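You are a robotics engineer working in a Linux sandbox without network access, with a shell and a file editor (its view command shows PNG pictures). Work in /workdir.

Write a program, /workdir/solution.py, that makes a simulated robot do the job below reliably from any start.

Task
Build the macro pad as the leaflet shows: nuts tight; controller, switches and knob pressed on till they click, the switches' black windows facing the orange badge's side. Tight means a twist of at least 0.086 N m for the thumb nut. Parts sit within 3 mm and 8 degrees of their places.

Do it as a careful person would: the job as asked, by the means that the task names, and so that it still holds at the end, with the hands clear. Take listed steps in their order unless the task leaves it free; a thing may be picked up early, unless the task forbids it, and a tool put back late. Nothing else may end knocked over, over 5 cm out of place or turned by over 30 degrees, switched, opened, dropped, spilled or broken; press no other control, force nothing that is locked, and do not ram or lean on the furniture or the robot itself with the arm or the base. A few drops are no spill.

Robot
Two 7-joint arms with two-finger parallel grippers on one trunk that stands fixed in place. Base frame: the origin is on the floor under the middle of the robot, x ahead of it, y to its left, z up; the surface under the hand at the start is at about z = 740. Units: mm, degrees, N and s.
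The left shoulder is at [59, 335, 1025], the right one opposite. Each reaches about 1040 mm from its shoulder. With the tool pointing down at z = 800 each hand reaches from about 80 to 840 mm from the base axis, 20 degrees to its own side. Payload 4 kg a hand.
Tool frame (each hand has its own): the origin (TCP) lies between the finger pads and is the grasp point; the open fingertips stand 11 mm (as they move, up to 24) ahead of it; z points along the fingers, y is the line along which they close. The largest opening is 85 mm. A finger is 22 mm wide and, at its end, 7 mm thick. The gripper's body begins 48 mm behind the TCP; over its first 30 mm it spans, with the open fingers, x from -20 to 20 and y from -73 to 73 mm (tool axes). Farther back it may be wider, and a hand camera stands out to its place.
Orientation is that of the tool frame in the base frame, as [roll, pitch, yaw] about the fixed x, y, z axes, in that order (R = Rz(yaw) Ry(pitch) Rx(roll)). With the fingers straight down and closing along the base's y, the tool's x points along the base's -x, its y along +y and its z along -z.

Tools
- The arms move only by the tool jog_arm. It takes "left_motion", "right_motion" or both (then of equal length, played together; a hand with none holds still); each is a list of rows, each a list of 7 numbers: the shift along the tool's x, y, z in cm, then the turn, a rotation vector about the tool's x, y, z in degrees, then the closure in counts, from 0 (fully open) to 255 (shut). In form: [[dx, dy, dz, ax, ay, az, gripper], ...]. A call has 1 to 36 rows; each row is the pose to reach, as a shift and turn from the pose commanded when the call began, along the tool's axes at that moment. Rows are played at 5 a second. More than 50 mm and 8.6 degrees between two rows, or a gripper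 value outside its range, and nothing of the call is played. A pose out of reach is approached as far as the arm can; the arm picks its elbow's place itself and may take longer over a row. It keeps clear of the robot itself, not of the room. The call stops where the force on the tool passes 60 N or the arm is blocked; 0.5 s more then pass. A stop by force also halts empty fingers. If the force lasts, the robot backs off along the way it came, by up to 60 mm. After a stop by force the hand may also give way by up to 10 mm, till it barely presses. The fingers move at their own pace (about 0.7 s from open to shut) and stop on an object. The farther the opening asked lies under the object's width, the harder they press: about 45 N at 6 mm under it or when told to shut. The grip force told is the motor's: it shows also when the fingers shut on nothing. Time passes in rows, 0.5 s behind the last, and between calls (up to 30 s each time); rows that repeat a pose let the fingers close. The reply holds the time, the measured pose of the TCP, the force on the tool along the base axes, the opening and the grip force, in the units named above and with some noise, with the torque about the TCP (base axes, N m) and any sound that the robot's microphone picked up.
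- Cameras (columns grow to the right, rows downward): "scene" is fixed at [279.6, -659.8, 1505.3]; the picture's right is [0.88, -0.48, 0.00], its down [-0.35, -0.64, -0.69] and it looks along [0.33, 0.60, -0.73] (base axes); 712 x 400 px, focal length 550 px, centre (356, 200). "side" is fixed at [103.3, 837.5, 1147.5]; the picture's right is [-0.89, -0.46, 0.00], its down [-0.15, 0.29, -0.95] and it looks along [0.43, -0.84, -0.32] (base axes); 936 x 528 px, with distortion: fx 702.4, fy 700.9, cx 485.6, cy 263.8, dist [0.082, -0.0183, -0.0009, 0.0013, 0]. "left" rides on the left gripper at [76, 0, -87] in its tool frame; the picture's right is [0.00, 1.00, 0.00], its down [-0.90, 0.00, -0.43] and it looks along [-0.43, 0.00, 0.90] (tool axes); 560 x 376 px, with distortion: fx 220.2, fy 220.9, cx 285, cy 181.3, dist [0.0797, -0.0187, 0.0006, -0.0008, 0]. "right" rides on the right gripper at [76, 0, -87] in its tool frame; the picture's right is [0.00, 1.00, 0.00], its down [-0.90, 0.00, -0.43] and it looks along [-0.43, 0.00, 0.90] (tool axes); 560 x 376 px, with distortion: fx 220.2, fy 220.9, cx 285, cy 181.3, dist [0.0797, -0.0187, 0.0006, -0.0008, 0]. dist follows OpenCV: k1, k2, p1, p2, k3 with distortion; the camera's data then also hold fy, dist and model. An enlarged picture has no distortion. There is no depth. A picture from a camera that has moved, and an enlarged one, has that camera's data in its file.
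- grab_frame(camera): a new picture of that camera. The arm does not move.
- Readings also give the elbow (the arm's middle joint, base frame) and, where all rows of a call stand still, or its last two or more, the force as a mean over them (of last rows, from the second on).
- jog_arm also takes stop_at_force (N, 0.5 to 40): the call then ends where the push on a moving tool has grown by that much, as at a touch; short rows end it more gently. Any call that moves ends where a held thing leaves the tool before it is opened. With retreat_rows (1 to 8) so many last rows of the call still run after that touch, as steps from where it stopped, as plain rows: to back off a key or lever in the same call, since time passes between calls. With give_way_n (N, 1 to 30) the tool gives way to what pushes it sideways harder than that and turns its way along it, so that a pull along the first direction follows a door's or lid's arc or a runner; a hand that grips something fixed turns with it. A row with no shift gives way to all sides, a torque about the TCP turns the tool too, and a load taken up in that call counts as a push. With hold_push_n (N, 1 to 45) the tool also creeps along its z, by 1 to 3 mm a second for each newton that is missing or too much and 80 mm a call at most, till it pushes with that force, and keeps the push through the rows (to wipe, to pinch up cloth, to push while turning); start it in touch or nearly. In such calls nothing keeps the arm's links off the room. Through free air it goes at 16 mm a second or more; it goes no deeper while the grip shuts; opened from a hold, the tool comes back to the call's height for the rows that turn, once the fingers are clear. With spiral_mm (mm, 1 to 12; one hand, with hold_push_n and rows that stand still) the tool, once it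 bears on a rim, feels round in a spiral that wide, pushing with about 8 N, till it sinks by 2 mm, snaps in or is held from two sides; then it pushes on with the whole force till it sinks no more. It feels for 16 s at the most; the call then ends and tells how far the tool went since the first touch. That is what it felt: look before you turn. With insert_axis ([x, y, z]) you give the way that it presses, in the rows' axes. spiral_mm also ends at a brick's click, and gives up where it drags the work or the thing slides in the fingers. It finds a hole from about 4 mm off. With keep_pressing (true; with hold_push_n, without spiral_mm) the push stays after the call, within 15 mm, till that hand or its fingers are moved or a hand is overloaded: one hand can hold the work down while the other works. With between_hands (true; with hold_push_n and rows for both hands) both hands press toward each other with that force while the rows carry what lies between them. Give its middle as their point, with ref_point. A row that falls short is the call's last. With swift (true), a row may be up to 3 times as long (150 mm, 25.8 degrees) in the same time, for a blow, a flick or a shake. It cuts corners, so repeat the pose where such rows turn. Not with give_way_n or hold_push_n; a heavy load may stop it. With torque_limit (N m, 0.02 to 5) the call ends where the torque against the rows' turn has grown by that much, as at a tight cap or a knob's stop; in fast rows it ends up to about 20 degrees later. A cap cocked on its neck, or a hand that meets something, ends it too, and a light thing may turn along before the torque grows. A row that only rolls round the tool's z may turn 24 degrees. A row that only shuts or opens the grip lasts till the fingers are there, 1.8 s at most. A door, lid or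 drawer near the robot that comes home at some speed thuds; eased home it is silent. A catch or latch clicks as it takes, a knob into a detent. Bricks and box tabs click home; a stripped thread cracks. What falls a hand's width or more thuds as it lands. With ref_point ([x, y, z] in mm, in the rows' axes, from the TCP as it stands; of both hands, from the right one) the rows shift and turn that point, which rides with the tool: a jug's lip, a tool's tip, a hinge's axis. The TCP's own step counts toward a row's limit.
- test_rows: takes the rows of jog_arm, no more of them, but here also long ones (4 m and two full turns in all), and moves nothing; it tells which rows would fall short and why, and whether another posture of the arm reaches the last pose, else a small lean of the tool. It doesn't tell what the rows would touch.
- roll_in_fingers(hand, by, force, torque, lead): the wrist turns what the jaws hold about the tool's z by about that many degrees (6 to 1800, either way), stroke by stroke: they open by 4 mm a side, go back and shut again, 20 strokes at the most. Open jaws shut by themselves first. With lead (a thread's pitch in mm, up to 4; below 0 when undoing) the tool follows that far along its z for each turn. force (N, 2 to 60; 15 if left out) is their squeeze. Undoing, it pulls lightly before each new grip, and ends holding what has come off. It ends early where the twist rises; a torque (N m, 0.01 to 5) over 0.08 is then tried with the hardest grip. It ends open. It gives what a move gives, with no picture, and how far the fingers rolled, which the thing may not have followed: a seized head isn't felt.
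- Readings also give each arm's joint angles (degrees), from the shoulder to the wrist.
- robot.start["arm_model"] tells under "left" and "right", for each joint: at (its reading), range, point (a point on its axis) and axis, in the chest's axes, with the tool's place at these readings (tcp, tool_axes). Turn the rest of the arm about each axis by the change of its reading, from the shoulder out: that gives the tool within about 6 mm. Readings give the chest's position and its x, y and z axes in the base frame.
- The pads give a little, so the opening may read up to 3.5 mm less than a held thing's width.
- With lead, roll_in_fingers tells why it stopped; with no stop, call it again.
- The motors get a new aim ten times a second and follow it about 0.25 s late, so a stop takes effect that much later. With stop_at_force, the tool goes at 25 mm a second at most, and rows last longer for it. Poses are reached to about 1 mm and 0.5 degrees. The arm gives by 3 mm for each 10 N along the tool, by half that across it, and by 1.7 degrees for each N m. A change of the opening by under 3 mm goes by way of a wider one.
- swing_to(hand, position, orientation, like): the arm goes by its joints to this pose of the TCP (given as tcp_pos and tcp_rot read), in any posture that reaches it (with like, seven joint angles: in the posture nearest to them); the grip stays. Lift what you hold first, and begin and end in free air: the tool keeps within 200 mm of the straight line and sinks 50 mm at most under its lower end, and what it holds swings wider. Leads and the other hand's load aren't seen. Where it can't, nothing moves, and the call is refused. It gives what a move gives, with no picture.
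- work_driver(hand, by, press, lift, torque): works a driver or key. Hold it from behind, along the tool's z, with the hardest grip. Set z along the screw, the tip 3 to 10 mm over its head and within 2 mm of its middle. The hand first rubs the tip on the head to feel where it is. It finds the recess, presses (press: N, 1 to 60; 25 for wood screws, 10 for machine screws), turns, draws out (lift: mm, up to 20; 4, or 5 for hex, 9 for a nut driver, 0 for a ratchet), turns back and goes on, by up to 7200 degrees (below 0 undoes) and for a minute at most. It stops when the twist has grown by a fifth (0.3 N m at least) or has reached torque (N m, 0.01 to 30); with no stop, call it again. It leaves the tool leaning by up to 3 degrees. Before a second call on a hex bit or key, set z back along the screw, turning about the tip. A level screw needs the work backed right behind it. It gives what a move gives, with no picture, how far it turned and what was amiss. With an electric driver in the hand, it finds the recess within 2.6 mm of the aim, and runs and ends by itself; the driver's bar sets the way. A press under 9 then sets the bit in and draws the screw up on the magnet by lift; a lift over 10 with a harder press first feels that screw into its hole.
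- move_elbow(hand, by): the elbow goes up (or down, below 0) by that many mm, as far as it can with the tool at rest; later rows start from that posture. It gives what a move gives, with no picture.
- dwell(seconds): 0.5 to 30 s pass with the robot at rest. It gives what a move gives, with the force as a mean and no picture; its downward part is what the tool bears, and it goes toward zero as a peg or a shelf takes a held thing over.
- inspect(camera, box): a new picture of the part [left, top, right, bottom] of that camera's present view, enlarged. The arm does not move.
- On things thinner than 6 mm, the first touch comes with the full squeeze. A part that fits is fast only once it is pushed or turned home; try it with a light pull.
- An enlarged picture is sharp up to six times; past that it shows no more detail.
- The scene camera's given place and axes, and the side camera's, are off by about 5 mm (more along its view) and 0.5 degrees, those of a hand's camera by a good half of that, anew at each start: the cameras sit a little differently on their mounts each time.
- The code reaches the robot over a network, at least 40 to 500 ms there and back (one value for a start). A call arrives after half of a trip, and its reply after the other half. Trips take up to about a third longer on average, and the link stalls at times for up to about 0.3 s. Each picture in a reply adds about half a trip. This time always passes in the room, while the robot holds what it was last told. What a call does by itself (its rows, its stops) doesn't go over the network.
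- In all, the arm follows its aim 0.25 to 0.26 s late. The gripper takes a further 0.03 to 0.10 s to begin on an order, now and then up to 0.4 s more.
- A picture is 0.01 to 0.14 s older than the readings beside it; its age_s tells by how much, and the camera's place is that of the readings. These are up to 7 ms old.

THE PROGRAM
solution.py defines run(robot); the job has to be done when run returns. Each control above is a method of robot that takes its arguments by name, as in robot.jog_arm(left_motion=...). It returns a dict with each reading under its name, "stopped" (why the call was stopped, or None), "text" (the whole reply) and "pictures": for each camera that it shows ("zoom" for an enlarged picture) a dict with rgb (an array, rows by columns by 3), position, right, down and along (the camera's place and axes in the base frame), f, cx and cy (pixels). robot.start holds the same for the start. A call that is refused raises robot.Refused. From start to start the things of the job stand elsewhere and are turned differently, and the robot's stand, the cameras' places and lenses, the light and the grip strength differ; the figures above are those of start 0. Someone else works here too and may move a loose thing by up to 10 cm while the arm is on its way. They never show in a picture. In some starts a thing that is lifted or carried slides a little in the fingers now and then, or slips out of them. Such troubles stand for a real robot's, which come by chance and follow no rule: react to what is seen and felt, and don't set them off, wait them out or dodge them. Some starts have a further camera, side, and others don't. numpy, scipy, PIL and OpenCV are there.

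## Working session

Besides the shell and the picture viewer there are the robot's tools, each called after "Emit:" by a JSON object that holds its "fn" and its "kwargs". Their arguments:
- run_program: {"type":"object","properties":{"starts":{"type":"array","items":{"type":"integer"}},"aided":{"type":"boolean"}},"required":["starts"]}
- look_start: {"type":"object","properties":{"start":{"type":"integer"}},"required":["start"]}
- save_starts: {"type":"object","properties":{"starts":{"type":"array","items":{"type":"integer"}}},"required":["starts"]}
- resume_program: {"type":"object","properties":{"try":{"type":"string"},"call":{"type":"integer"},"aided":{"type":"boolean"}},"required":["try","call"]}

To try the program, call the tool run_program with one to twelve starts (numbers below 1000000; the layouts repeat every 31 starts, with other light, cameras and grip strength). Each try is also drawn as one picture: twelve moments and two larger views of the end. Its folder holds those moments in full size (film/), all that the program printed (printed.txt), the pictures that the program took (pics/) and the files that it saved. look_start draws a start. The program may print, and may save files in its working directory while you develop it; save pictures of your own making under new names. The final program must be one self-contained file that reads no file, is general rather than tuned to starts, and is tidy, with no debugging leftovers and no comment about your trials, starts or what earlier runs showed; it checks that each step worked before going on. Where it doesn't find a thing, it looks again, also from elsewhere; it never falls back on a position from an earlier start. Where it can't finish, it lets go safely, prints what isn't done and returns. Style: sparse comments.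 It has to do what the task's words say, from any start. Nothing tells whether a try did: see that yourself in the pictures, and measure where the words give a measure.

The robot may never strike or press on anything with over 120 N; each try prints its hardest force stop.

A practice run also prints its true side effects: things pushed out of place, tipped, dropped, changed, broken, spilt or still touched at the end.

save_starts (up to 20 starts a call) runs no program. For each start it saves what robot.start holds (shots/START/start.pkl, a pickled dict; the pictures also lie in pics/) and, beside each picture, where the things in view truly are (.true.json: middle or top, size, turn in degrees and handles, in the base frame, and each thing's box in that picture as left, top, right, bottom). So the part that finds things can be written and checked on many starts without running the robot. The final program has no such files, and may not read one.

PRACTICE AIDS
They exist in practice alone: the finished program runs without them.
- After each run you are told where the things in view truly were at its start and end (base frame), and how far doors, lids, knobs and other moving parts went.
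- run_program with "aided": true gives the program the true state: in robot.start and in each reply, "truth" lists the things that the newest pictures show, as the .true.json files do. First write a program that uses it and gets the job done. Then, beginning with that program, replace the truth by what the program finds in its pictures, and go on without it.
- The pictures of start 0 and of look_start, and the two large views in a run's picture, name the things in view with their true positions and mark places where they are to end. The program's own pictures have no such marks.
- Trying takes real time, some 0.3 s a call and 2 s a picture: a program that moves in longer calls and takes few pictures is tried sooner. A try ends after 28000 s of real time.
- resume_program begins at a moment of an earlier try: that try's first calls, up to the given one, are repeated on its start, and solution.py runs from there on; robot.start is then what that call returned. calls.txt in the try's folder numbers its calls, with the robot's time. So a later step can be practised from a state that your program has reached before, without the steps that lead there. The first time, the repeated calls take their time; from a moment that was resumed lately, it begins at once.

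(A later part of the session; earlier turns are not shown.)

```bash
cd /workdir; cat src/e_grips.py src/f_hands.py
```

```text
# ---------------------------------------------------------------- ways to take hold

# A final grip is one from which the part can be mounted; point is the part's own point between the fingers.
Grip = namedtuple("Grip", "cost tool point width final")
LEAN_RANGE = (-52, 38)
SPARE_OPENING = 8.5


def finger_points(opening):
    tip = tip_ahead(opening)
    return np.array([(x, s * (opening / 2 + y), tip - back) for back in (0, 6, 14) for y in (1, 4, 7.5)
                     for x in (-11, -5.5, 0, 5.5, 11) for s in (-1, 1)])


def body_points(opening):
    return np.vstack([box(19, opening / 2 + 31, (tip_ahead(opening) - 42, -55)), box(37, 37, (-85,)), box((70, 99), 15, (-85,)),
                      box((-58, -40), 30, (-85, -130)), box((60, 85), 45, (-145, -175)), drum((55, -190), (65, -300), sides=8)])


def reach_down(R, point, width, floor):
    """The tool's pose with its fingertips at the point, held back to clear the floor, and by how much."""
    lowest = point[2] - 11 * abs(R[2, 0]) - (width / 2 + 7) * abs(R[2, 1])
    back = max(floor - lowest, 0) / max(-R[2, 2], 0.2)
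    return Pose(point - R[:, 2] * (tip_ahead(width) + back), R), back


def righting_lean(up):
    """The lean of the tool that brings a direction, given in its axes, nearest to straight up; and the tilt that is left."""
    wanted = bearing((-up[2], -up[0]))
    lean = min(LEAN_RANGE + (float(np.clip(wanted, *LEAN_RANGE)),), key=lambda lean: abs(wrap(wanted - lean)))
    return lean, abs(wrap(wanted - lean))


def final_grips(shape, pose, floor):
    hold = shape.hold
    for way in range(0, 360, 15 if shape.round else 180) if pose.tilt < 42 else ():
        tool, back = reach_down(pose.R @ tool_down(hold.closing + way), pose(hold.tips), hold.width, floor + 0.5)
        if back < 0.8:
            yield Grip(0.0, tool, vec(*hold.tips), hold.width, True)


def moving_grips(shape, pose, floor):
    """Grips across a level axis, about which the part can be turned upright."""
    hold, up = shape.hold, pose.R[:, 2]
    if not shape.round:
        axes = zip(pose.R.T, hold.spans)
    elif 12 < pose.tilt < 168:
        axes = [(unit(np.cross(up, EZ)), hold.width)]
    else:
        axes = [(rz(yaw)[0], hold.width) for yaw in range(0, 180, 30)]
    for (axis, width), sign, pitch, roll in product(axes, (1, -1), (-52, -42, -30, -20, -12, 0, 12, 20, 30, 38), (0, 9, -9, 18, -18)):
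        y = sign * axis
        z = unit(y * y[2] - EZ)
        R = np.c_[np.cross(y, z), y, z] @ turn([roll, -pitch, 0])
        left = righting_lean(up @ R)[1]
        for bite in (2.5, -1.0) if pose.tilt < 12 else (2.5,):
            tool, back = reach_down(R, pose(hold.waist) + R[:, 2] * bite, width, floor + 1)
            if back < bite + 2.5:
                cost = 30 + 0.4 * abs(roll) + 0.04 * abs(pitch) + back - bite + np.interp(left, (0, 15, 40, 90, 180), (0, 4, 30, 40, 80))
                yield Grip(cost, tool, vec(*hold.waist), width, False)


def sheet_grips(sheet, pose, floor):
    for (tips, closing, width, top), way, pitch, roll in product(sheet.handles, (0, 180), (0, 6, -6, 12, -12, 18, -18, 25, -25), (0, 4, -4, 8, -8)):
        R = pose.R @ tool_down(closing + way) @ turn([roll, pitch, 0])
        deeper = width / 2 * abs(math.sin(math.radians(roll)))
        tool, back = reach_down(R, pose(tips) + R[:, 2] * deeper, width, floor - 0.8)
        bite = top - tips[2] - back
        if bite + 11 * abs(math.sin(math.radians(pitch))) > 1.3:
            cost = abs(tips[0]) * (0.012 * sheet.thick + 0.06) + 0.25 * abs(pitch) + 1.5 * abs(roll) + 25 * max(2 - bite, 0)
            if sheet is not BASE and not closing and not roll and abs(pitch) < 7 and abs(tips[0]) < 50:
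                yield Grip(cost, tool, tips, width, True)
            yield Grip(cost + 30, tool, tips, width, False)


def squeezed(held, point, is_round):
    """A part's pose in the tool once the fingers have centred it and turned it flat to their pads."""
    if is_round:
        axis = unit(EY - held.R[:, 2] * held.R[1, 2])
    else:
        k = np.abs(held.R[1]).argmax()
        axis = held.R[:, k] * np.sign(held.R[1, k])
    R = swing(axis, EY) @ held.R
    return Pose(held(point) * vec(1, 0, 1) - R @ point, R)


# ---------------------------------------------------------------- moving about the table

class Hands:
    """Both arms over the table: only one is out at a time."""

    def __init__(self, robot):
        self.link = Link(robot)
        self.arms = [Arm(self.link, "left"), Arm(self.link, "right")]
        self.table = 740.0
        self.out = set(self.arms)
        self.chart = self.pad = None
        self.missed = []

    def park(self, arm):
        self.go(arm, Pose(arm.shoulder + vec(300, 110 * arm.side, 0), tool_down(20 * arm.side)).at_height(self.table + 190))
        self.out.discard(arm)

    def clear_of_cards(self, arm, pose, opening):
        points = [finger_points(opening)[:30], body_points(opening)] + ([arm.held(arm.load.corners)] if arm.load else [])
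        points = pose(np.vstack(points))
        return self.chart is None or bool((self.chart.card_height(points, 8) < np.maximum(points[:, 2] - self.table, 0)).all())

    def allows(self, arm, pose, opening=85.0):
        if not (arm.reaches(pose) and arm.reaches(self.over(pose))):
            return False
        body = pose(body_points(opening))
        least = 18 if self.pad is None else np.where(beyond(self.pad, body) < 20, 38, 18)
        return bool((body[:, 2] > self.table + least).all()) and self.clear_of_cards(arm, pose, opening)

    def over(self, pose):
        return pose.at_height(max(pose.p[2], self.table + 88))

    def effort(self, arm, pose, start=None):
        """About how many seconds the way there takes."""
        start = start or arm.aim
        return max(norm(pose.p - start.p) / 45, abs(arm.twist(pose) - arm.twist(start)) / 8) / 5

    def go(self, arm, goal, grip=None, rest=0):
        """Goes up, across and down; round the cards where they are in the way."""
        way = [goal]
        if norm((goal.p - arm.aim.p)[:2]) > 8 or norm(rotvec(goal.R @ arm.aim.R.T)) > 10:
            begin, end = self.over(arm.aim), self.over(goal)
            way = [begin, end, goal]
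            if not all(self.clear_of_cards(arm, q, arm.grip) for q in arm.path(begin, end)[:-1]):
                way[1:1] = [q.moved(EX * min(0, 620 - q.p[0])) for q in (begin, end)]
            way = [q for q, before in zip(way, [arm.aim] + way) if norm(q.p - before.p) > 1.5 or norm(q.R - before.R) > 0.02]
        arm.move(*way[:-1], goal, grip=grip, rest=rest)

    def travel(self, arm, goal, grip=None, rest=0):
        for other in self.out - {arm}:
            self.park(other)
        self.out = {arm}
        self.go(arm, goal, grip, rest)

    def cheapest(self, arm, options, opening=85.0):
        """The allowed pose with the least cost among (cost, pose) pairs, or None."""
        return next((pose for _, pose in sorted(options, key=lambda option: option[0]) if self.allows(arm, pose, opening)), None)

    def peek(self, arm, point, zoom, unlike=None, turned=0):
        """A close picture of the point: from above, or else from another angle than a given picture."""
        options = []
        for by, lean, x in product(range(0, 360, 20), (0, 10, 20, 32), (76, 50, 25, 0, -25)):
            R = tool_down(split_tool(arm.aim.R)[0] + by, lean)
            pose = Pose(point - R @ vec(x, 0, 78 + lean), R)
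            sight = point - pose(CAM_AT)
            miss = angle(sight, -EZ)
            if unlike:
                miss = abs(angle(sight, point - unlike.pos) - 32) + max(miss - 42, 0)
            options.append((miss / 6 + abs(wrap(by - turned)) / 40 + lean / 20, pose))
        pose = self.cheapest(arm, options)
        if pose is None:
            raise Setback(f"the {arm.name} camera cannot get a view of {point.round()}")
        self.travel(arm, pose, 85, rest=2)
        return arm.look(point, zoom)

    def handiest(self, *points):
        """The arm that gets to these points most easily."""
        def strain(arm):
            far = max(norm((point - arm.shoulder)[:2]) for point in points)
            return max(far, 640) - 25 * (self.out == {arm}) - 0.05 * arm.side * points[0][1]
        return min(self.arms, key=strain)

    def survey(self):
        """Both hands sweep the table with their cameras."""
        for arm in self.arms:
            if arm.aim.p[2] < self.table + 150 or arm.side * arm.aim.p[1] < 100:
                self.park(arm)
            arm.untangle()
        self.out = set(self.arms)
        rows, views = ((400, 0), (590, 0), (715, 18)), []
        for (x, lean), ys in [(row, (340, -110)) for row in rows] + [(row, (110, -340)) for row in rows[::-1]]:
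            goals = [Pose((x, y, self.table + 210), tool_down(0, lean)) for y in ys]
            paths = [arm.path(arm.aim, goal) for arm, goal in zip(self.arms, goals)]
            n = max(map(len, paths)) + 2
            reply = self.link.do("jog_arm", **{f"{arm.name}_motion": arm.rows((path + path[-1:] * n)[:n], [85] * n)
                                               for arm, path in zip(self.arms, paths)})
            for arm, goal in zip(self.arms, goals):
                arm.aim, arm.grip = goal, 85.0
                if reply["stopped"] or "short by" in reply["text"]:
                    arm.resync()
                views.append(arm.look(None, 1.77))
        for arm in self.arms if self.chart is None else ():
            own = [view for view in views if view.hand == arm.name]
            arm.white = white_gains(own)
            for view in own:
                view.balance(arm.white)
        self.chart = Chart(self.table, views)

    def bare_spot(self, near, room, arms, avoid=(), span=np.zeros(3)):
        """The spot nearest to a point with that much bare table round it (and round a line of that half span), and its cost."""
        grid = self.chart.grid[::3, ::3]
        lack = 0
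        for points in (grid + span * t for t in ((-1, -0.5, 0, 0.5, 1) if span.any() else (0,))):
            lack += np.maximum(room - self.chart.room[self.chart.cell(points)], 0) + np.maximum(370 - points[..., 0], 0)
            for arm in arms:
                lack += np.maximum(np.abs(np.linalg.norm((points - arm.shoulder)[..., :2], axis=-1) - 510) - 130, 0)
            for point, distance in avoid:
                lack += np.maximum(distance - np.linalg.norm((points - point)[..., :2], axis=-1), 0)
        cost = np.linalg.norm((grid - near)[..., :2], axis=-1) + 40 * lack
        return vec(*grid[np.unravel_index(cost.argmin(), cost.shape)][:2], self.table), float(cost.min())

    def calibrate(self, arm):
        """Touches the table at a bare spot, then works out how the camera sits from the table's grain."""
        avoid = [(tool.p, 70) for tool in self.missed]
        spot = self.bare_spot(vec(440, 100 * arm.side, 0), 60, [arm], avoid)[0]
        ahead = bearing(spot - arm.shoulder)
        start = Pose(spot + EZ * 50, tool_down(ahead + arm.side * 10))
        self.missed.append(start)
        self.travel(arm, start, grip=0)
        if not arm.feel(start.raised(-45), 3, 4) or abs(arm.pose.p[2] - tip_ahead(0) - self.table) > 3 * len(self.missed):
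            raise Setback("the table is not where it should be")
        self.table = arm.pose.p[2] - tip_ahead(0)
        spot = vec(*spot[:2], self.table)
        arm.move(arm.aim.raised(50))
        views = []
        for yaw, lean, at in [(10, 0, (0, 0, 70)), (10, 0, (85, 35, 70)), (10, 18, (10, 0, 85)),
                              (100, 0, (30, -35, 70)), (190, 0, (0, 0, 70)), (190, 0, (80, 0, 120))]:
            R = tool_down(ahead + arm.side * yaw, lean)
            arm.move(Pose(spot - R @ at, R), grip=85, rest=2)
            views.append(arm.look(spot, 2))
        mount = solve_mount(views, spot, self.table)
        note("table", self.table, "mount", mount)
        if mount is None:
            raise Setback("the table's grain did not show the camera's place")
        arm.mount, self.missed = mount, []
        for view in self.chart.views:
            if view.hand == arm.name:
                view.mount(mount)
        self.chart = Chart(self.table, self.chart.views)

    def choose(self, arm, grips, clutter, onward):
        """The grip that costs least, counting crowding, earlier misses and the way on from a final grip."""
        best, least = None, math.inf
        for grip in sorted(grips, key=lambda grip: grip.cost):
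            opening = grip.width + SPARE_OPENING
            if grip.cost >= least:
                break
            if not self.allows(arm, grip.tool, opening):
                continue
            misses = sum(norm(tool.p - grip.tool.p) < 7 and abs(tool.R[:, 1] @ grip.tool.R[:, 1]) > 0.95 for tool in self.missed)
            cost = grip.cost + self.effort(arm, grip.tool) + 20 * misses + 80 * clutter.cost(grip.tool(finger_points(opening)))
            if grip.final and cost < least:
                cost += onward(grip)
            if cost < least:
                best, least = grip, cost
        if best is None:
            raise Setback(f"the {arm.name} hand has no way to take hold")
        note("grip", arm.name, "final" if best.final else "moving", "cost", float(best.cost), float(least), "lean", lean_of(best.tool), "at", best.point, "crowd", clutter.cost(best.tool(finger_points(best.width + SPARE_OPENING))))
        return best

    def take(self, arm, thing, pose, grip):
        tool, opening = grip.tool, grip.width + SPARE_OPENING
        back = unit(EZ - tool.R[:, 1] * tool.R[2, 1])
        self.missed.append(tool)
        self.travel(arm, tool.moved(back * 27), opening, rest=1)
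        met = arm.feel(tool, 4, 4.5)
        short = float((arm.pose.p - tool.p) @ back)
        if short < 2.5:
            if grip.final and not met:
                arm.settle(tool, 0.8, 2, abs(tool.R[:, 0]) * vec(1, 1, 0))
            arm.set_grip(max(grip.width - 10, 0), 3)
        note("took", met, short, "opening", arm.opening, "force", arm.read("grip_force"), "off", tool.inv()(arm.pose.p))
        if short >= 2.5 or abs(arm.opening - grip.width) > (1.6 if grip.final and grip.width < 20 else 3.5):
            arm.set_grip(opening)
            arm.move(arm.aim.moved(back * 27))
            raise Setback(f"the fingers did not get the {thing.name}")
        arm.load, arm.held = thing, arm.pose.inv() @ pose
        if grip.final or thing in SHAPES:
            arm.held = squeezed(arm.held, grip.point, thing in (NUT, KNOB))
        arm.move(arm.aim.moved(back * 14), step=7)
        if not arm.holds():
            raise Setback(f"the {thing.name} slipped out of the fingers")
        self.missed.pop()

    def let_go(self, arm, by=SPARE_OPENING):
        arm.load = None
        arm.set_grip(min(arm.opening + by, 85), 2)
        arm.move(arm.aim.moved(unit(EZ - arm.aim.R[:, 1] * arm.aim.R[2, 1]) * 16), step=8)

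    def set_down(self, arm, tool, above):
        self.travel(arm, tool.raised(above))
        arm.feel(tool.raised(-6), 2.5, 4.5)
        note("set down", float(arm.pose.p[2] - tool.p[2]), "lean", lean_of(tool), "opening", arm.opening)
        self.let_go(arm)
```

```bash
cd /workdir; cat src/g_job.py
```

```text
# ---------------------------------------------------------------- the stack of plates

class Stacker(Hands):
    def __init__(self, robot):
        super().__init__(robot)
        self.stack, self.mounted = [], []
        self.loose = {}

    def blockers(self):
        return [(self.pad @ slot.pose, slot.shape.solids) for slot in self.mounted]

    def locate(self, sheet):
        """Where the chart shows a plate that is not yet on the stack."""
        if sheet not in self.loose:
            others = [self.locate(plate) for plate in PLATES] if sheet is BASE else [self.pad]
            self.loose[sheet] = self.chart.find_sheet(sheet, [pose for pose in others if pose])
        return self.loose[sheet]

    def view_ends(self, arm, sheet, pose):
        ends = sorted((pose((x, 0, sheet.thick)) for x in (-52, 52)), key=lambda p: norm(p - arm.aim.p))
        return [self.peek(arm, end, 2.6) for end in ends]

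    def measure(self, arm, sheet, guess):
        """The pose of a plate from a rough guess, and the pictures that showed it."""
        if guess is None:
            raise Setback(f"the {sheet.name} is not in sight")
        views = self.view_ends(arm, sheet, guess)
        if sheet is BASE:
            starts, doubt = [guess.level().at_height(self.table)], (9, 9, 0.3, 0.2, 0.2, 9)
        else:
            starts, doubt = [guess] + [guess.level().at_height(self.table + z) for z in (0, 7, 13, 24)], (9, 9, 5, 6, 6, 9)
        pose = max((refine(sheet, start, views, (6, 4, 2.5, 1.5, 0.8, 0.5), (start, doubt)) for start in starts), key=lambda fit: fit[1])[0]
        fits = [refine(sheet, start, views, (1.5, 0.8, 0.5), (start, doubt)) for start in (pose, flipped(pose))]
        pose, score = max(fits, key=lambda fit: fit[1])
        note(sheet.name, pose, "scores", [round(fit[1], 2) for fit in fits], "from guess", pose.p - guess.p)
        if score < 0.4:
            raise Setback(f"the {sheet.name} is not where it was seen")
        return pose, views

    def take_sheet(self, arm, sheet, pose, views, onward=lambda grip: math.inf):
        clutter = Clutter(views, pose(sheet.corners), self.table, 115)
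        for other, at in self.loose.items():
            if at and other is not sheet:
                clutter.add_plate(at, other.thick)
        if self.pad:
            clutter.add_plate(self.pad, self.stack[-1].seat + self.stack[-1].thick)
        grip = self.choose(arm, sheet_grips(sheet, pose, self.table), clutter, onward)
        self.take(arm, sheet, pose, grip)
        self.loose.pop(sheet, None)
        return grip

    def put_sheet_aside(self, arm):
        sheet, now = arm.load, arm.pose @ arm.held
        near = vec(470, 0, 0) if sheet is BASE else self.pad.p + EY * 120 * arm.side
        arms = self.arms if sheet is BASE else {arm, self.handiest(self.pad.p)}
        options = []
        for by in range(-90, 91, 15):
            R = rz(now.yaw + by)
            spot, cost = self.bare_spot(near, 52 if sheet is BASE else 46, arms, span=R[:, 0] * 72)
            awkward = sum(not arm.reaches(Pose(spot + EZ * 20, R @ tool_down(way))) for way in (0, 180))
            options.append((cost + abs(by) + 60 * awkward, Pose(spot, R) @ arm.held.inv()))
        tool = self.cheapest(arm, options, arm.opening)
        if tool is None:
            raise Setback(f"there is no room for the {sheet.name}")
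        self.set_down(arm, tool, 45)
        self.loose[sheet] = tool @ arm.held
        self.chart.occupy(self.loose[sheet])

    def cover_of(self, arm, sheet, pose):
        """Another plate that lies over this one, with its pose and pictures."""
        points = pose(level_grid((0, 0), sheet.thick / 2, 4, 47, 15).reshape(-1, 3))
        for other in PLATES:
            guess = None if other is sheet or other in self.stack else self.locate(other)
            if guess and beyond(guess, points).min() < 5:
                try:
                    at, views = self.measure(arm, other, guess)
                except Setback:
                    continue
                self.loose[other] = at
                shared = points[beyond(at, points) < 1.5]
                if len(shared) and at.inv()(shared)[:, 2].mean() < other.thick / 2:
                    return other, at, views
        return None

    def uncover(self, sheet, *also):
        """Measures a loose plate, after moving aside any that lies over it."""
        for _ in PLATES:
            guess = self.locate(sheet)
            arm = self.handiest(guess.p, *also) if guess else None
            pose, views = self.measure(arm, sheet, guess)
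            self.loose[sheet] = pose
            cover = self.cover_of(arm, sheet, pose)
            if not cover:
                return arm, pose, views
            self.take_sheet(arm, *cover)
            self.put_sheet_aside(arm)
        raise Setback(f"the {sheet.name} stays covered")

    def place_base(self):
        """Finds the base, and brings it nearer if either hand could not work on it."""
        for _ in range(3):
            arm = self.handiest(self.locate(BASE).p) if self.locate(BASE) else None
            pose, views = self.measure(arm, BASE, self.locate(BASE))
            ends = pose([(-70, 0, 0), (70, 0, 0)])
            if all(norm((end - hand.shoulder)[:2]) < 706 for end in ends for hand in self.arms) and ends[:, 0].min() > 315:
                self.pad, self.stack = pose.level().at_height(self.table), [BASE]
                del self.loose[BASE]
                return
            self.take_sheet(arm, BASE, pose, views)
            self.put_sheet_aside(arm)
        raise Setback("the base is still out of reach")

    def follow_pad(self, views, sheet, pose):
        """Takes the pad's pose from that of its top plate and from the studs' tips."""
        pad = pose.level().at_height(self.table)
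        if sheet is not BASE and not self.mounted:
            pad = refine(Flat(STUD_TIPS), pad, views, (0.9, 0.6), (pad, (0.4, 0.4, 0.05, 0.02, 0.02, 0.3)))[0].level()
        self.pad = pad.at_height(self.table)

    def find_pad(self):
        """Measures the pad anew, and returns the pictures."""
        top = self.stack[-1]
        arm, guess = self.handiest(self.pad.p), self.pad.raised(top.seat)
        views = self.view_ends(arm, top, guess)
        pose, score = refine(top, guess, views, (3, 2, 1.2, 0.7, 0.5), (guess, (3, 3, 0.2, 0.1, 0.1, 2)), self.blockers())
        note("pad", guess.inv() @ pose, score)
        if score < 0.3:
            pose, views = self.measure(arm, top, self.chart.find_sheet(top))
        self.follow_pad(views, top, pose)
        return views

    def beside_pad(self, arm, tool):
        options = [self.over(tool).moved(self.pad.R[:, 1] * y) for y in (-78, 78)]
        return self.cheapest(arm, [(self.effort(arm, q) - min(self.chart.room[self.chart.cell(q.p)], 40) / 20, q) for q in options], arm.opening)

    def lower_plate(self, arm, sheet):
        """Brings the held plate onto the studs and tells whether it went on."""
        for _ in range(4):
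            seat = self.pad.raised(sheet.seat)
            stage = self.beside_pad(arm, seat @ arm.held.inv())
            if stage is None:
                return False
            self.travel(arm, stage, rest=2)
            guess = arm.pose @ arm.held
            view = arm.look(arm.pose((35, 0, 18)), 1.5)
            starts = [guess @ Pose((x, 0, 0), turn([0, pitch, 0])) for x, pitch in ((0, 0), (0, 6), (0, -6), (5, 0), (-5, 0))]
            pose, score = max((refine(sheet, start, [view], (3, 2, 1.2, 0.7, 0.5), (start, (4, 1, 2, 1, 4, 1.5))) for start in starts), key=lambda fit: fit[1])
            top, below = self.stack[-1], self.pad.raised(self.stack[-1].seat)
            seen, clear = refine(top, below, [view], (3, 1.5, 0.8), (below, (3, 3, 0.2, 0.1, 0.1, 2)), [(pose, sheet.solids)])
            note("held", guess.inv() @ pose, score, "pad", below.inv() @ seen, clear)
            if score < 0.35:
                return False
            arm.held = arm.pose.inv() @ pose
            tool = seat @ arm.held.inv()
            if not self.allows(arm, tool, arm.opening) or lean_of(tool) > 14:
                return False
            hover = tool.raised(STUD_TOP + 3 - sheet.seat)
            self.travel(arm, hover.raised(8))
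            arm.move(hover, step=4)
            self.align(arm, hover)
            met = arm.feel(tool.raised(2.5), 4, 2.5)
            note("lowered", met, seat.inv() @ arm.pose @ arm.held)
            if (arm.pose @ arm.held).p[2] - self.table < STUD_TOP - 3:
                self.let_go(arm)
                return True
            arm.move(hover.raised(6), step=5)
        return False

    @staticmethod
    def align(arm, goal):
        """Nudges the tool until the holes at both ends of its plate are over the studs."""
        for _ in range(5):
            off, spin = (goal.p - arm.pose.p) * vec(1, 1, 0), rotvec(goal.R @ arm.pose.R.T)
            if norm(off) + abs(spin[2]) * 1.43 <= 0.55:
                return
            arm.play([Pose(arm.aim.p + 0.7 * off, turn(0.7 * spin) @ arm.aim.R)] * 2)

    def press_at(self, arm, point, force):
        """Presses down with shut fingers; returns the height at which they stopped, and whether something clicked."""
        tool = self.cheapest(arm, [(self.effort(arm, q), q) for way in (90, -90)
                                   for q in [Pose(point + EZ * tip_ahead(0), tool_down(self.pad.yaw + way))]], 0)
        if tool is None:
            raise Setback("the place to press is out of reach")
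        self.travel(arm, tool.raised(22), grip=0)
        arm.move(tool.raised(8), step=5)
        arm.feel(tool.raised(-10), force, 2.5)
        result = arm.pose.p[2] - tool.p[2], "snap" in self.link.last["text"]
        arm.move(arm.aim.raised(20))
        return result

    def check_plate(self, arm, sheet):
        seat = self.pad.raised(sheet.seat)
        for _ in range(3):
            views = self.view_ends(arm, sheet, seat)
            starts = [seat @ Pose((0, 0, z), turn([0, pitch, 0])) for z, pitch in ((0, 0), (4, 0), (4, 3), (4, -3))]
            pose, score = max((refine(sheet, start, views, (2, 1.2, 0.7, 0.5), (start, (2, 2, 3, 3, 3, 2))) for start in starts), key=lambda fit: fit[1])
            ends = np.array([(-80, 0, sheet.thick), (80, 0, sheet.thick)])
            off = pose(ends) - seat(ends)
            note("laid", seat.inv() @ pose, score, "ends", off[:, 2])
            if score < 0.35 or np.abs(off[:, :2]).max() > 2.5:
                break
            if off[:, 2].max() < 1.6:
                self.stack.append(sheet)
                self.follow_pad(views, sheet, pose)
                return
            self.press_at(arm, pose(ends)[off[:, 2].argmax()], 6)
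        raise Setback(f"the {sheet.name} does not lie flat on the stack")

    def lay_plate(self, sheet):
        for _ in range(4):
            arm, pose, views = self.uncover(sheet, self.pad.p)

            def onward(grip):
                tool = self.pad.raised(sheet.seat) @ pose.inv() @ grip.tool
                return self.effort(arm, tool, grip.tool) if self.allows(arm, tool, grip.width) and self.beside_pad(arm, tool) else math.inf

            if self.take_sheet(arm, sheet, pose, views, onward).final and self.lower_plate(arm, sheet):
                return self.check_plate(arm, sheet)
            self.put_sheet_aside(arm)
        raise Setback(f"the {sheet.name} did not go onto the studs")


# ---------------------------------------------------------------- the small parts

class Builder(Stacker):
    def __init__(self, robot):
        super().__init__(robot)
        self.doubted = []

    def examine(self, arm, sighting, wanted, visits):
        """Looks closely at a sighting: the merit, shape and pose of what lies there, and the picture from above."""
        point, odds = sighting.point, sighting.odds
        above = self.peek(arm, point, 3.2, turned=90 * bool(visits))
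        seen = min(spot_things(above, point[2] - 10), key=lambda s: norm(s.point - point), default=None)
        if seen and norm(seen.point - point) < sighting.leeway:
            point, odds = seen.point, seen.odds
        aslant = self.peek(arm, point, 3.6, unlike=above)
        rivals = sorted((shape for shape in odds if shape is not wanted and odds[shape] > 0.2), key=lambda shape: -odds[shape])
        ranked = identify([wanted] + rivals[:2], point, [above, aslant], self.table)
        note("examined", point, [(round(m, 2), s.name) for m, s, _ in ranked], ranked[0][2], "views", above.n)
        score, shape, pose = max(ranked, key=lambda rank: rank[0] + 0.03 * (rank[1] is wanted))
        if pose.tilt < 5:
            pose = Pose(pose(shape.middle) - pose.level().R @ shape.middle, pose.level().R)
        gap = pose(shape.corners)[:, 2].min() - self.table
        return score, shape, pose.raised(-gap) if gap < 1.5 else pose, above

    def find_part(self, slot):
        wanted, place = slot.shape, (self.pad @ slot.pose).p

        def promise(sighting):
            return sighting.odds.get(wanted, 0) * (1 - norm(sighting.point - place) / 3000)

        while True:
            sighting = max(self.chart.sightings, key=promise, default=None)
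            if sighting is None or promise(sighting) < 0.03:
                raise Setback(f"no {wanted.name} is in sight")
            arm = self.handiest(sighting.point, place)
            visits = sum(norm(point - sighting.point) < 15 for point in self.doubted)
            self.doubted.append(sighting.point)
            odds, sighting.odds[wanted] = sighting.odds[wanted], 0
            score, shape, pose, above = self.examine(arm, sighting, wanted, visits)
            if any(norm((self.pad @ done.pose).p - pose.p) < 3 for done in self.mounted):
                sighting.odds = {}
            elif score < max(0.78 - 0.06 * visits, 0.62):
                sighting.odds[wanted] = min(odds, 1) * 0.5 * ramp(score, 0.45, 0.8) * (shape is wanted)
            elif shape is wanted:
                self.doubted.pop()
                self.chart.sightings.remove(sighting)
                return arm, pose, above
            else:
                sighting.odds = {shape: 1.0}

    def mounting_turn(self, arm, slot, held):
        """The tool's orientation in which the held part goes into its slot."""
        target = self.pad @ slot.pose
        if slot.shape is NUT:
            return tool_down(bearing(target.p - arm.shoulder) + arm.side * 150)
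        if slot.shape is KNOB:
            ways = [Pose(target.p + EZ * 30, tool_down(target.yaw + way)) for way in (0, 180)]
            return min(ways, key=lambda tool: abs(arm.twist(tool) - 140)).R
        return target.R @ held.R.T.round()

    def stage(self, arm, R, point):
        """A pose from which the camera sees the point from above and the held part against bare table."""
        options = []
        for x, y in product((76, 56, 36, 10, -15), (0, 20, -20, 38, -38, 56, -56)):
            pose = self.over(Pose(point - R @ vec(x, y, 0), R))
            behind = pose((-40, 0, 88))
            crowd = max(18 - beyond(self.pad, behind), 0) + max(16 - self.chart.room[self.chart.cell(behind)], 0) / 10
            options.append((math.hypot(76 - x, y) / 25 + crowd, pose))
        return self.cheapest(arm, options, 20)

    def check_held(self, arm):
        """Corrects the held part's pose by a picture, and tells whether it still sits as it was taken."""
        shape, guess = arm.load, arm.pose @ arm.held
        view = arm.look(guess(shape.middle), 4.5)
        pose, score = refine(shape, guess, [view], (2.5, 1.5, 1.0, 0.6, 0.4), (guess, (1.5, 1.5, 0.3, 3, 3, 0.1 if shape.round else 2)))
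        held = arm.pose.inv() @ pose
        shift, tilt = held(shape.hold.tips) - arm.held(shape.hold.tips), angle(held.R[:, 2], -EZ)
        note("held", shift, "tilt", tilt, "score", score, "agree", agreement(shape, pose, view), "view", view.n)
        arm.held = held
        return arm.holds() and norm(shift) < 1.6 and tilt < 7 and score > 0.3

    def find_slot(self, arm, slot):
        view = arm.look((self.pad @ slot.pose).p, 2.8)
        top = self.pad.raised(PLATES[-1].seat)
        pose, score = refine(PLATES[-1], top, [view], (2.5, 1.5, 0.8, 0.5), (top, (2, 2, 0.1, 0.1, 0.1, 1)), self.blockers())
        note("slot", slot.name, top.inv() @ pose, score, "view", view.n)
        if score < 0.3:
            raise Setback("the pad is not where it was")
        self.pad = pad = pose.level().at_height(self.table)
        if slot.marks:
            pad, score = refine(slot.marks, pad, [view], (0.8, 0.5), (pad, (0.4, 0.4, 0.05, 0.02, 0.02, 0.02)))
            note("marks", self.pad.inv()(pad.p), score)
        return pad @ slot.pose

    def mount(self, arm, slot):
        """Brings the held part into its slot and tells whether it is fast there."""
        hold = slot.shape.hold
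        for attempt in range(3):
            stage = self.stage(arm, self.mounting_turn(arm, slot, arm.held), (self.pad @ slot.pose).p)
            if stage is None:
                return False
            self.travel(arm, stage, rest=2)
            if not self.check_held(arm):
                return False
            target = self.find_slot(arm, slot)
            R = self.mounting_turn(arm, slot, arm.held)
            tool = Pose(target.p - R @ arm.held.p, R)
            self.travel(arm, tool.raised(hold.hover + 7))
            for search in (False, attempt > 0):
                arm.move(tool.raised(hold.hover), step=3.5)
                arm.settle(tool)
                if self.screw_on(arm, tool, target, search) if slot.shape is NUT else self.press_on(arm, tool, target, search):
                    return True
                arm.move(arm.aim.raised(3), step=3)
        return False

    def feel_for_hole(self, arm, force):
        arm.play([arm.aim] * 2, hold_push_n=force, spiral_mm=2.5)
        note("spiral", extra(self.link.last))

    def press_on(self, arm, tool, target, search):
        shape = arm.load
        for force in (8, 16, 28):
            arm.feel(tool.raised(-8), force, 2)
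            note("pressed", force, tool.inv()(arm.pose.p) * vec(1, 1, -1), arm.force)
            if search and force == 8 and arm.pose.p[2] - tool.p[2] > shape.hold.rim:
                self.feel_for_hole(arm, 10)
            clicked, height = "snap" in self.link.last["text"], arm.pose.p[2] - tool.p[2]
            if clicked or height > shape.hold.rim:
                break
        if not clicked and height > 2.5:
            return False
        self.let_go(arm, 3.2)
        if not clicked:
            height, clicked = self.press_at(arm, target((0, 0, shape.hold.top)), 30)
            note("pressed with the fingertips", float(height), clicked)
            if not clicked and abs(height) > 1:
                raise Setback(f"the {shape.name} did not click home")
        return True

    def screw_on(self, arm, tool, target, search):
        met = arm.feel(tool.raised(1), 3, 1.5)
        note("nut at", met, tool.inv()(arm.pose.p) * vec(1, 1, -1))
        if search and arm.pose.p[2] - tool.p[2] > NUT.hold.rim:
            self.feel_for_hole(arm, 6)
        if not met or arm.pose.p[2] - tool.p[2] > NUT.hold.rim:
            return False
        arm.load, rolled, tight = None, 0.0, False
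        while not tight and rolled < 3400:
            reply = self.link.do("roll_in_fingers", hand=arm.name, by=1800, force=15, lead=0.7, torque=0.2)
            arm.resync()
            arm.grip = arm.opening
            rolled += max(abs(reply["fingers rolled"]), 300)
            tight = "torque asked" in reply["text"] and rolled > 1200
            note("rolled", rolled, tool.inv()(arm.pose.p) * vec(1, 1, -1), extra(reply))
            arm.move(Pose((*tool.p[:2], arm.aim.p[2]), arm.aim.R))
        arm.move(arm.aim.raised(25))
        arm.move(Pose(arm.aim.p, tool.R))
        height = self.press_at(arm, target((0, 0, NUT.hold.top)), 3)[0]
        note("nut top", float(height))
        if not tight or abs(height) > 1.2:
            raise Setback("the thumb nut did not come tight")
        return True

    def put_part_aside(self, arm, arms):
        """Sets the held part down on bare table, as upright as the wrist can."""
        shape, held = arm.load, arm.held
        lean = righting_lean(held.R[:, 2])[0]
        avoid = [(s.point, 48) for s in self.chart.sightings] + [(self.pad((x, 0, 0)), 100) for x in (-60, 0, 60)]
        spot = self.bare_spot((arm.aim.p + self.pad.p) / 2, 45, arms, avoid)[0]
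        options = []
        for yaw, share in product(range(0, 360, 15), (1, 0.9, 0.75, 0.5)):
            R = tool_down(yaw, lean * share)
            tool = Pose(spot - R @ held(shape.middle), R)
            tool = tool.raised(self.table - (tool @ held)(shape.corners)[:, 2].min())
            awkward = sum(not arm.reaches(grip.tool) for grip in final_grips(shape, (tool @ held).level(), 0)) if not shape.round else 0
            options.append((self.effort(arm, tool) + 3 * awkward + abs(lean) * (1 - share) * 2, tool))
        tool = self.cheapest(arm, options, arm.opening + SPARE_OPENING)
        if tool is None:
            raise Setback(f"there is no room for the {shape.name}")
        self.set_down(arm, tool, 16)
        self.chart.sightings.append(Sighting(spot + EZ * 10, {shape: 2.0}, 0, 35))

    def fit_part(self, slot):
        shape = slot.shape
        for _ in range(7):
            arm, pose, above = self.find_part(slot)
            clutter = Clutter([above], pose(shape.corners), self.table, 45)
            clutter.add_plate(self.pad, DECK)
            floor = max(pose(shape.corners)[:, 2].min(), self.table)
            place = (self.pad @ slot.pose).p

            def onward(grip):
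                held = grip.tool.inv() @ pose
                R = self.mounting_turn(arm, slot, held)
                tool = Pose(place - R @ held.p, R)
                return self.effort(arm, tool, grip.tool) if arm.reaches(tool, 3) and arm.reaches(self.over(tool)) and self.stage(arm, R, place) else math.inf

            grip = self.choose(arm, [*final_grips(shape, pose, floor), *moving_grips(shape, pose, floor)], clutter, onward)
            self.take(arm, shape, pose, grip)
            if grip.final and self.mount(arm, slot):
                self.mounted.append(slot)
                return
            self.put_part_aside(arm, {arm, self.handiest(place)})
        raise Setback(f"the {slot.name} did not go into its place")

    def take_stock(self):
        """Surveys the table and the pad afresh."""
        self.survey()
        self.loose = {}
        if self.pad is None:
            return
        views = self.find_pad()
        self.chart.sightings = [s for s in self.chart.sightings if beyond(self.pad, s.point) > 7 and abs(s.point[1]) < 490]
        for view in views if self.stack[-1] is PLATES[-1] else ():
            for seen in spot_things(view, self.table + 17):
                at = self.pad.inv()(seen.point)
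                near = min(SLOTS, key=lambda slot: norm((at - slot.pose.p)[:2]))
                if norm((at - near.pose.p)[:2]) < (15 if near.shape is CONTROLLER else 6):
                    seen.odds = {} if near in self.mounted else {shape: odds for shape, odds in seen.odds.items() if shape in (YELLOW, NUT, KNOB)}
                seen.odds = {shape: 3 * odds for shape, odds in seen.odds.items() if odds > 0.4}
                if seen.odds and beyond(self.pad, seen.point) < 12 and all(norm((seen.point - s.point)[:2]) > 10 for s in self.chart.sightings):
                    note("stray", at, {shape.name: round(odds, 2) for shape, odds in seen.odds.items()})
                    self.chart.sightings.append(seen)

    def free_hands(self):
        for arm in self.arms:
            arm.resync()
            if arm.load and arm.holds():
                if arm.load in SHAPES:
                    self.put_part_aside(arm, [arm])
                else:
                    self.put_sheet_aside(arm)
            arm.load = None

    def steps(self):
        yield "survey of the table", self.survey
        for arm in self.arms:
            yield f"calibration of the {arm.name} camera", partial(self.calibrate, arm)
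        yield BASE.name, self.place_base
        for sheet in PLATES:
            yield sheet.name, partial(self.lay_plate, sheet)
        yield "survey of the small parts", self.take_stock
        for slot in SLOTS:
            yield slot.name, partial(self.fit_part, slot)

    def persist(self, name, step):
        for attempt in range(8):
            try:
                if attempt:
                    self.free_hands()
                    self.take_stock()
                step()
                return True
            except Exception as trouble:
                print(f"{name}: {trouble}")
                note("TROUBLE", trouble_text(trouble))
        return False

    def build(self, first=0):
        """Does the steps in their order and returns the names of those that are not done."""
        steps = list(self.steps())
        for k, (name, step) in list(enumerate(steps))[first:]:
            note("STEP", k, name, checkpoint(self, k))
            if not self.persist(name, step):
                return [name for name, _ in steps[k:]]
        return []

    def finish(self):
        for action in (self.free_hands, *(partial(self.park, arm) for arm in self.arms)):
            try:
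                action()
            except Setback as trouble:
                print(f"While clearing the hands: {trouble}")


def run(robot):
    builder = Builder(robot)
    left = builder.build()
    builder.finish()
    print("Not done: " + ", ".join(left) if left else "The macro pad is built.")
```

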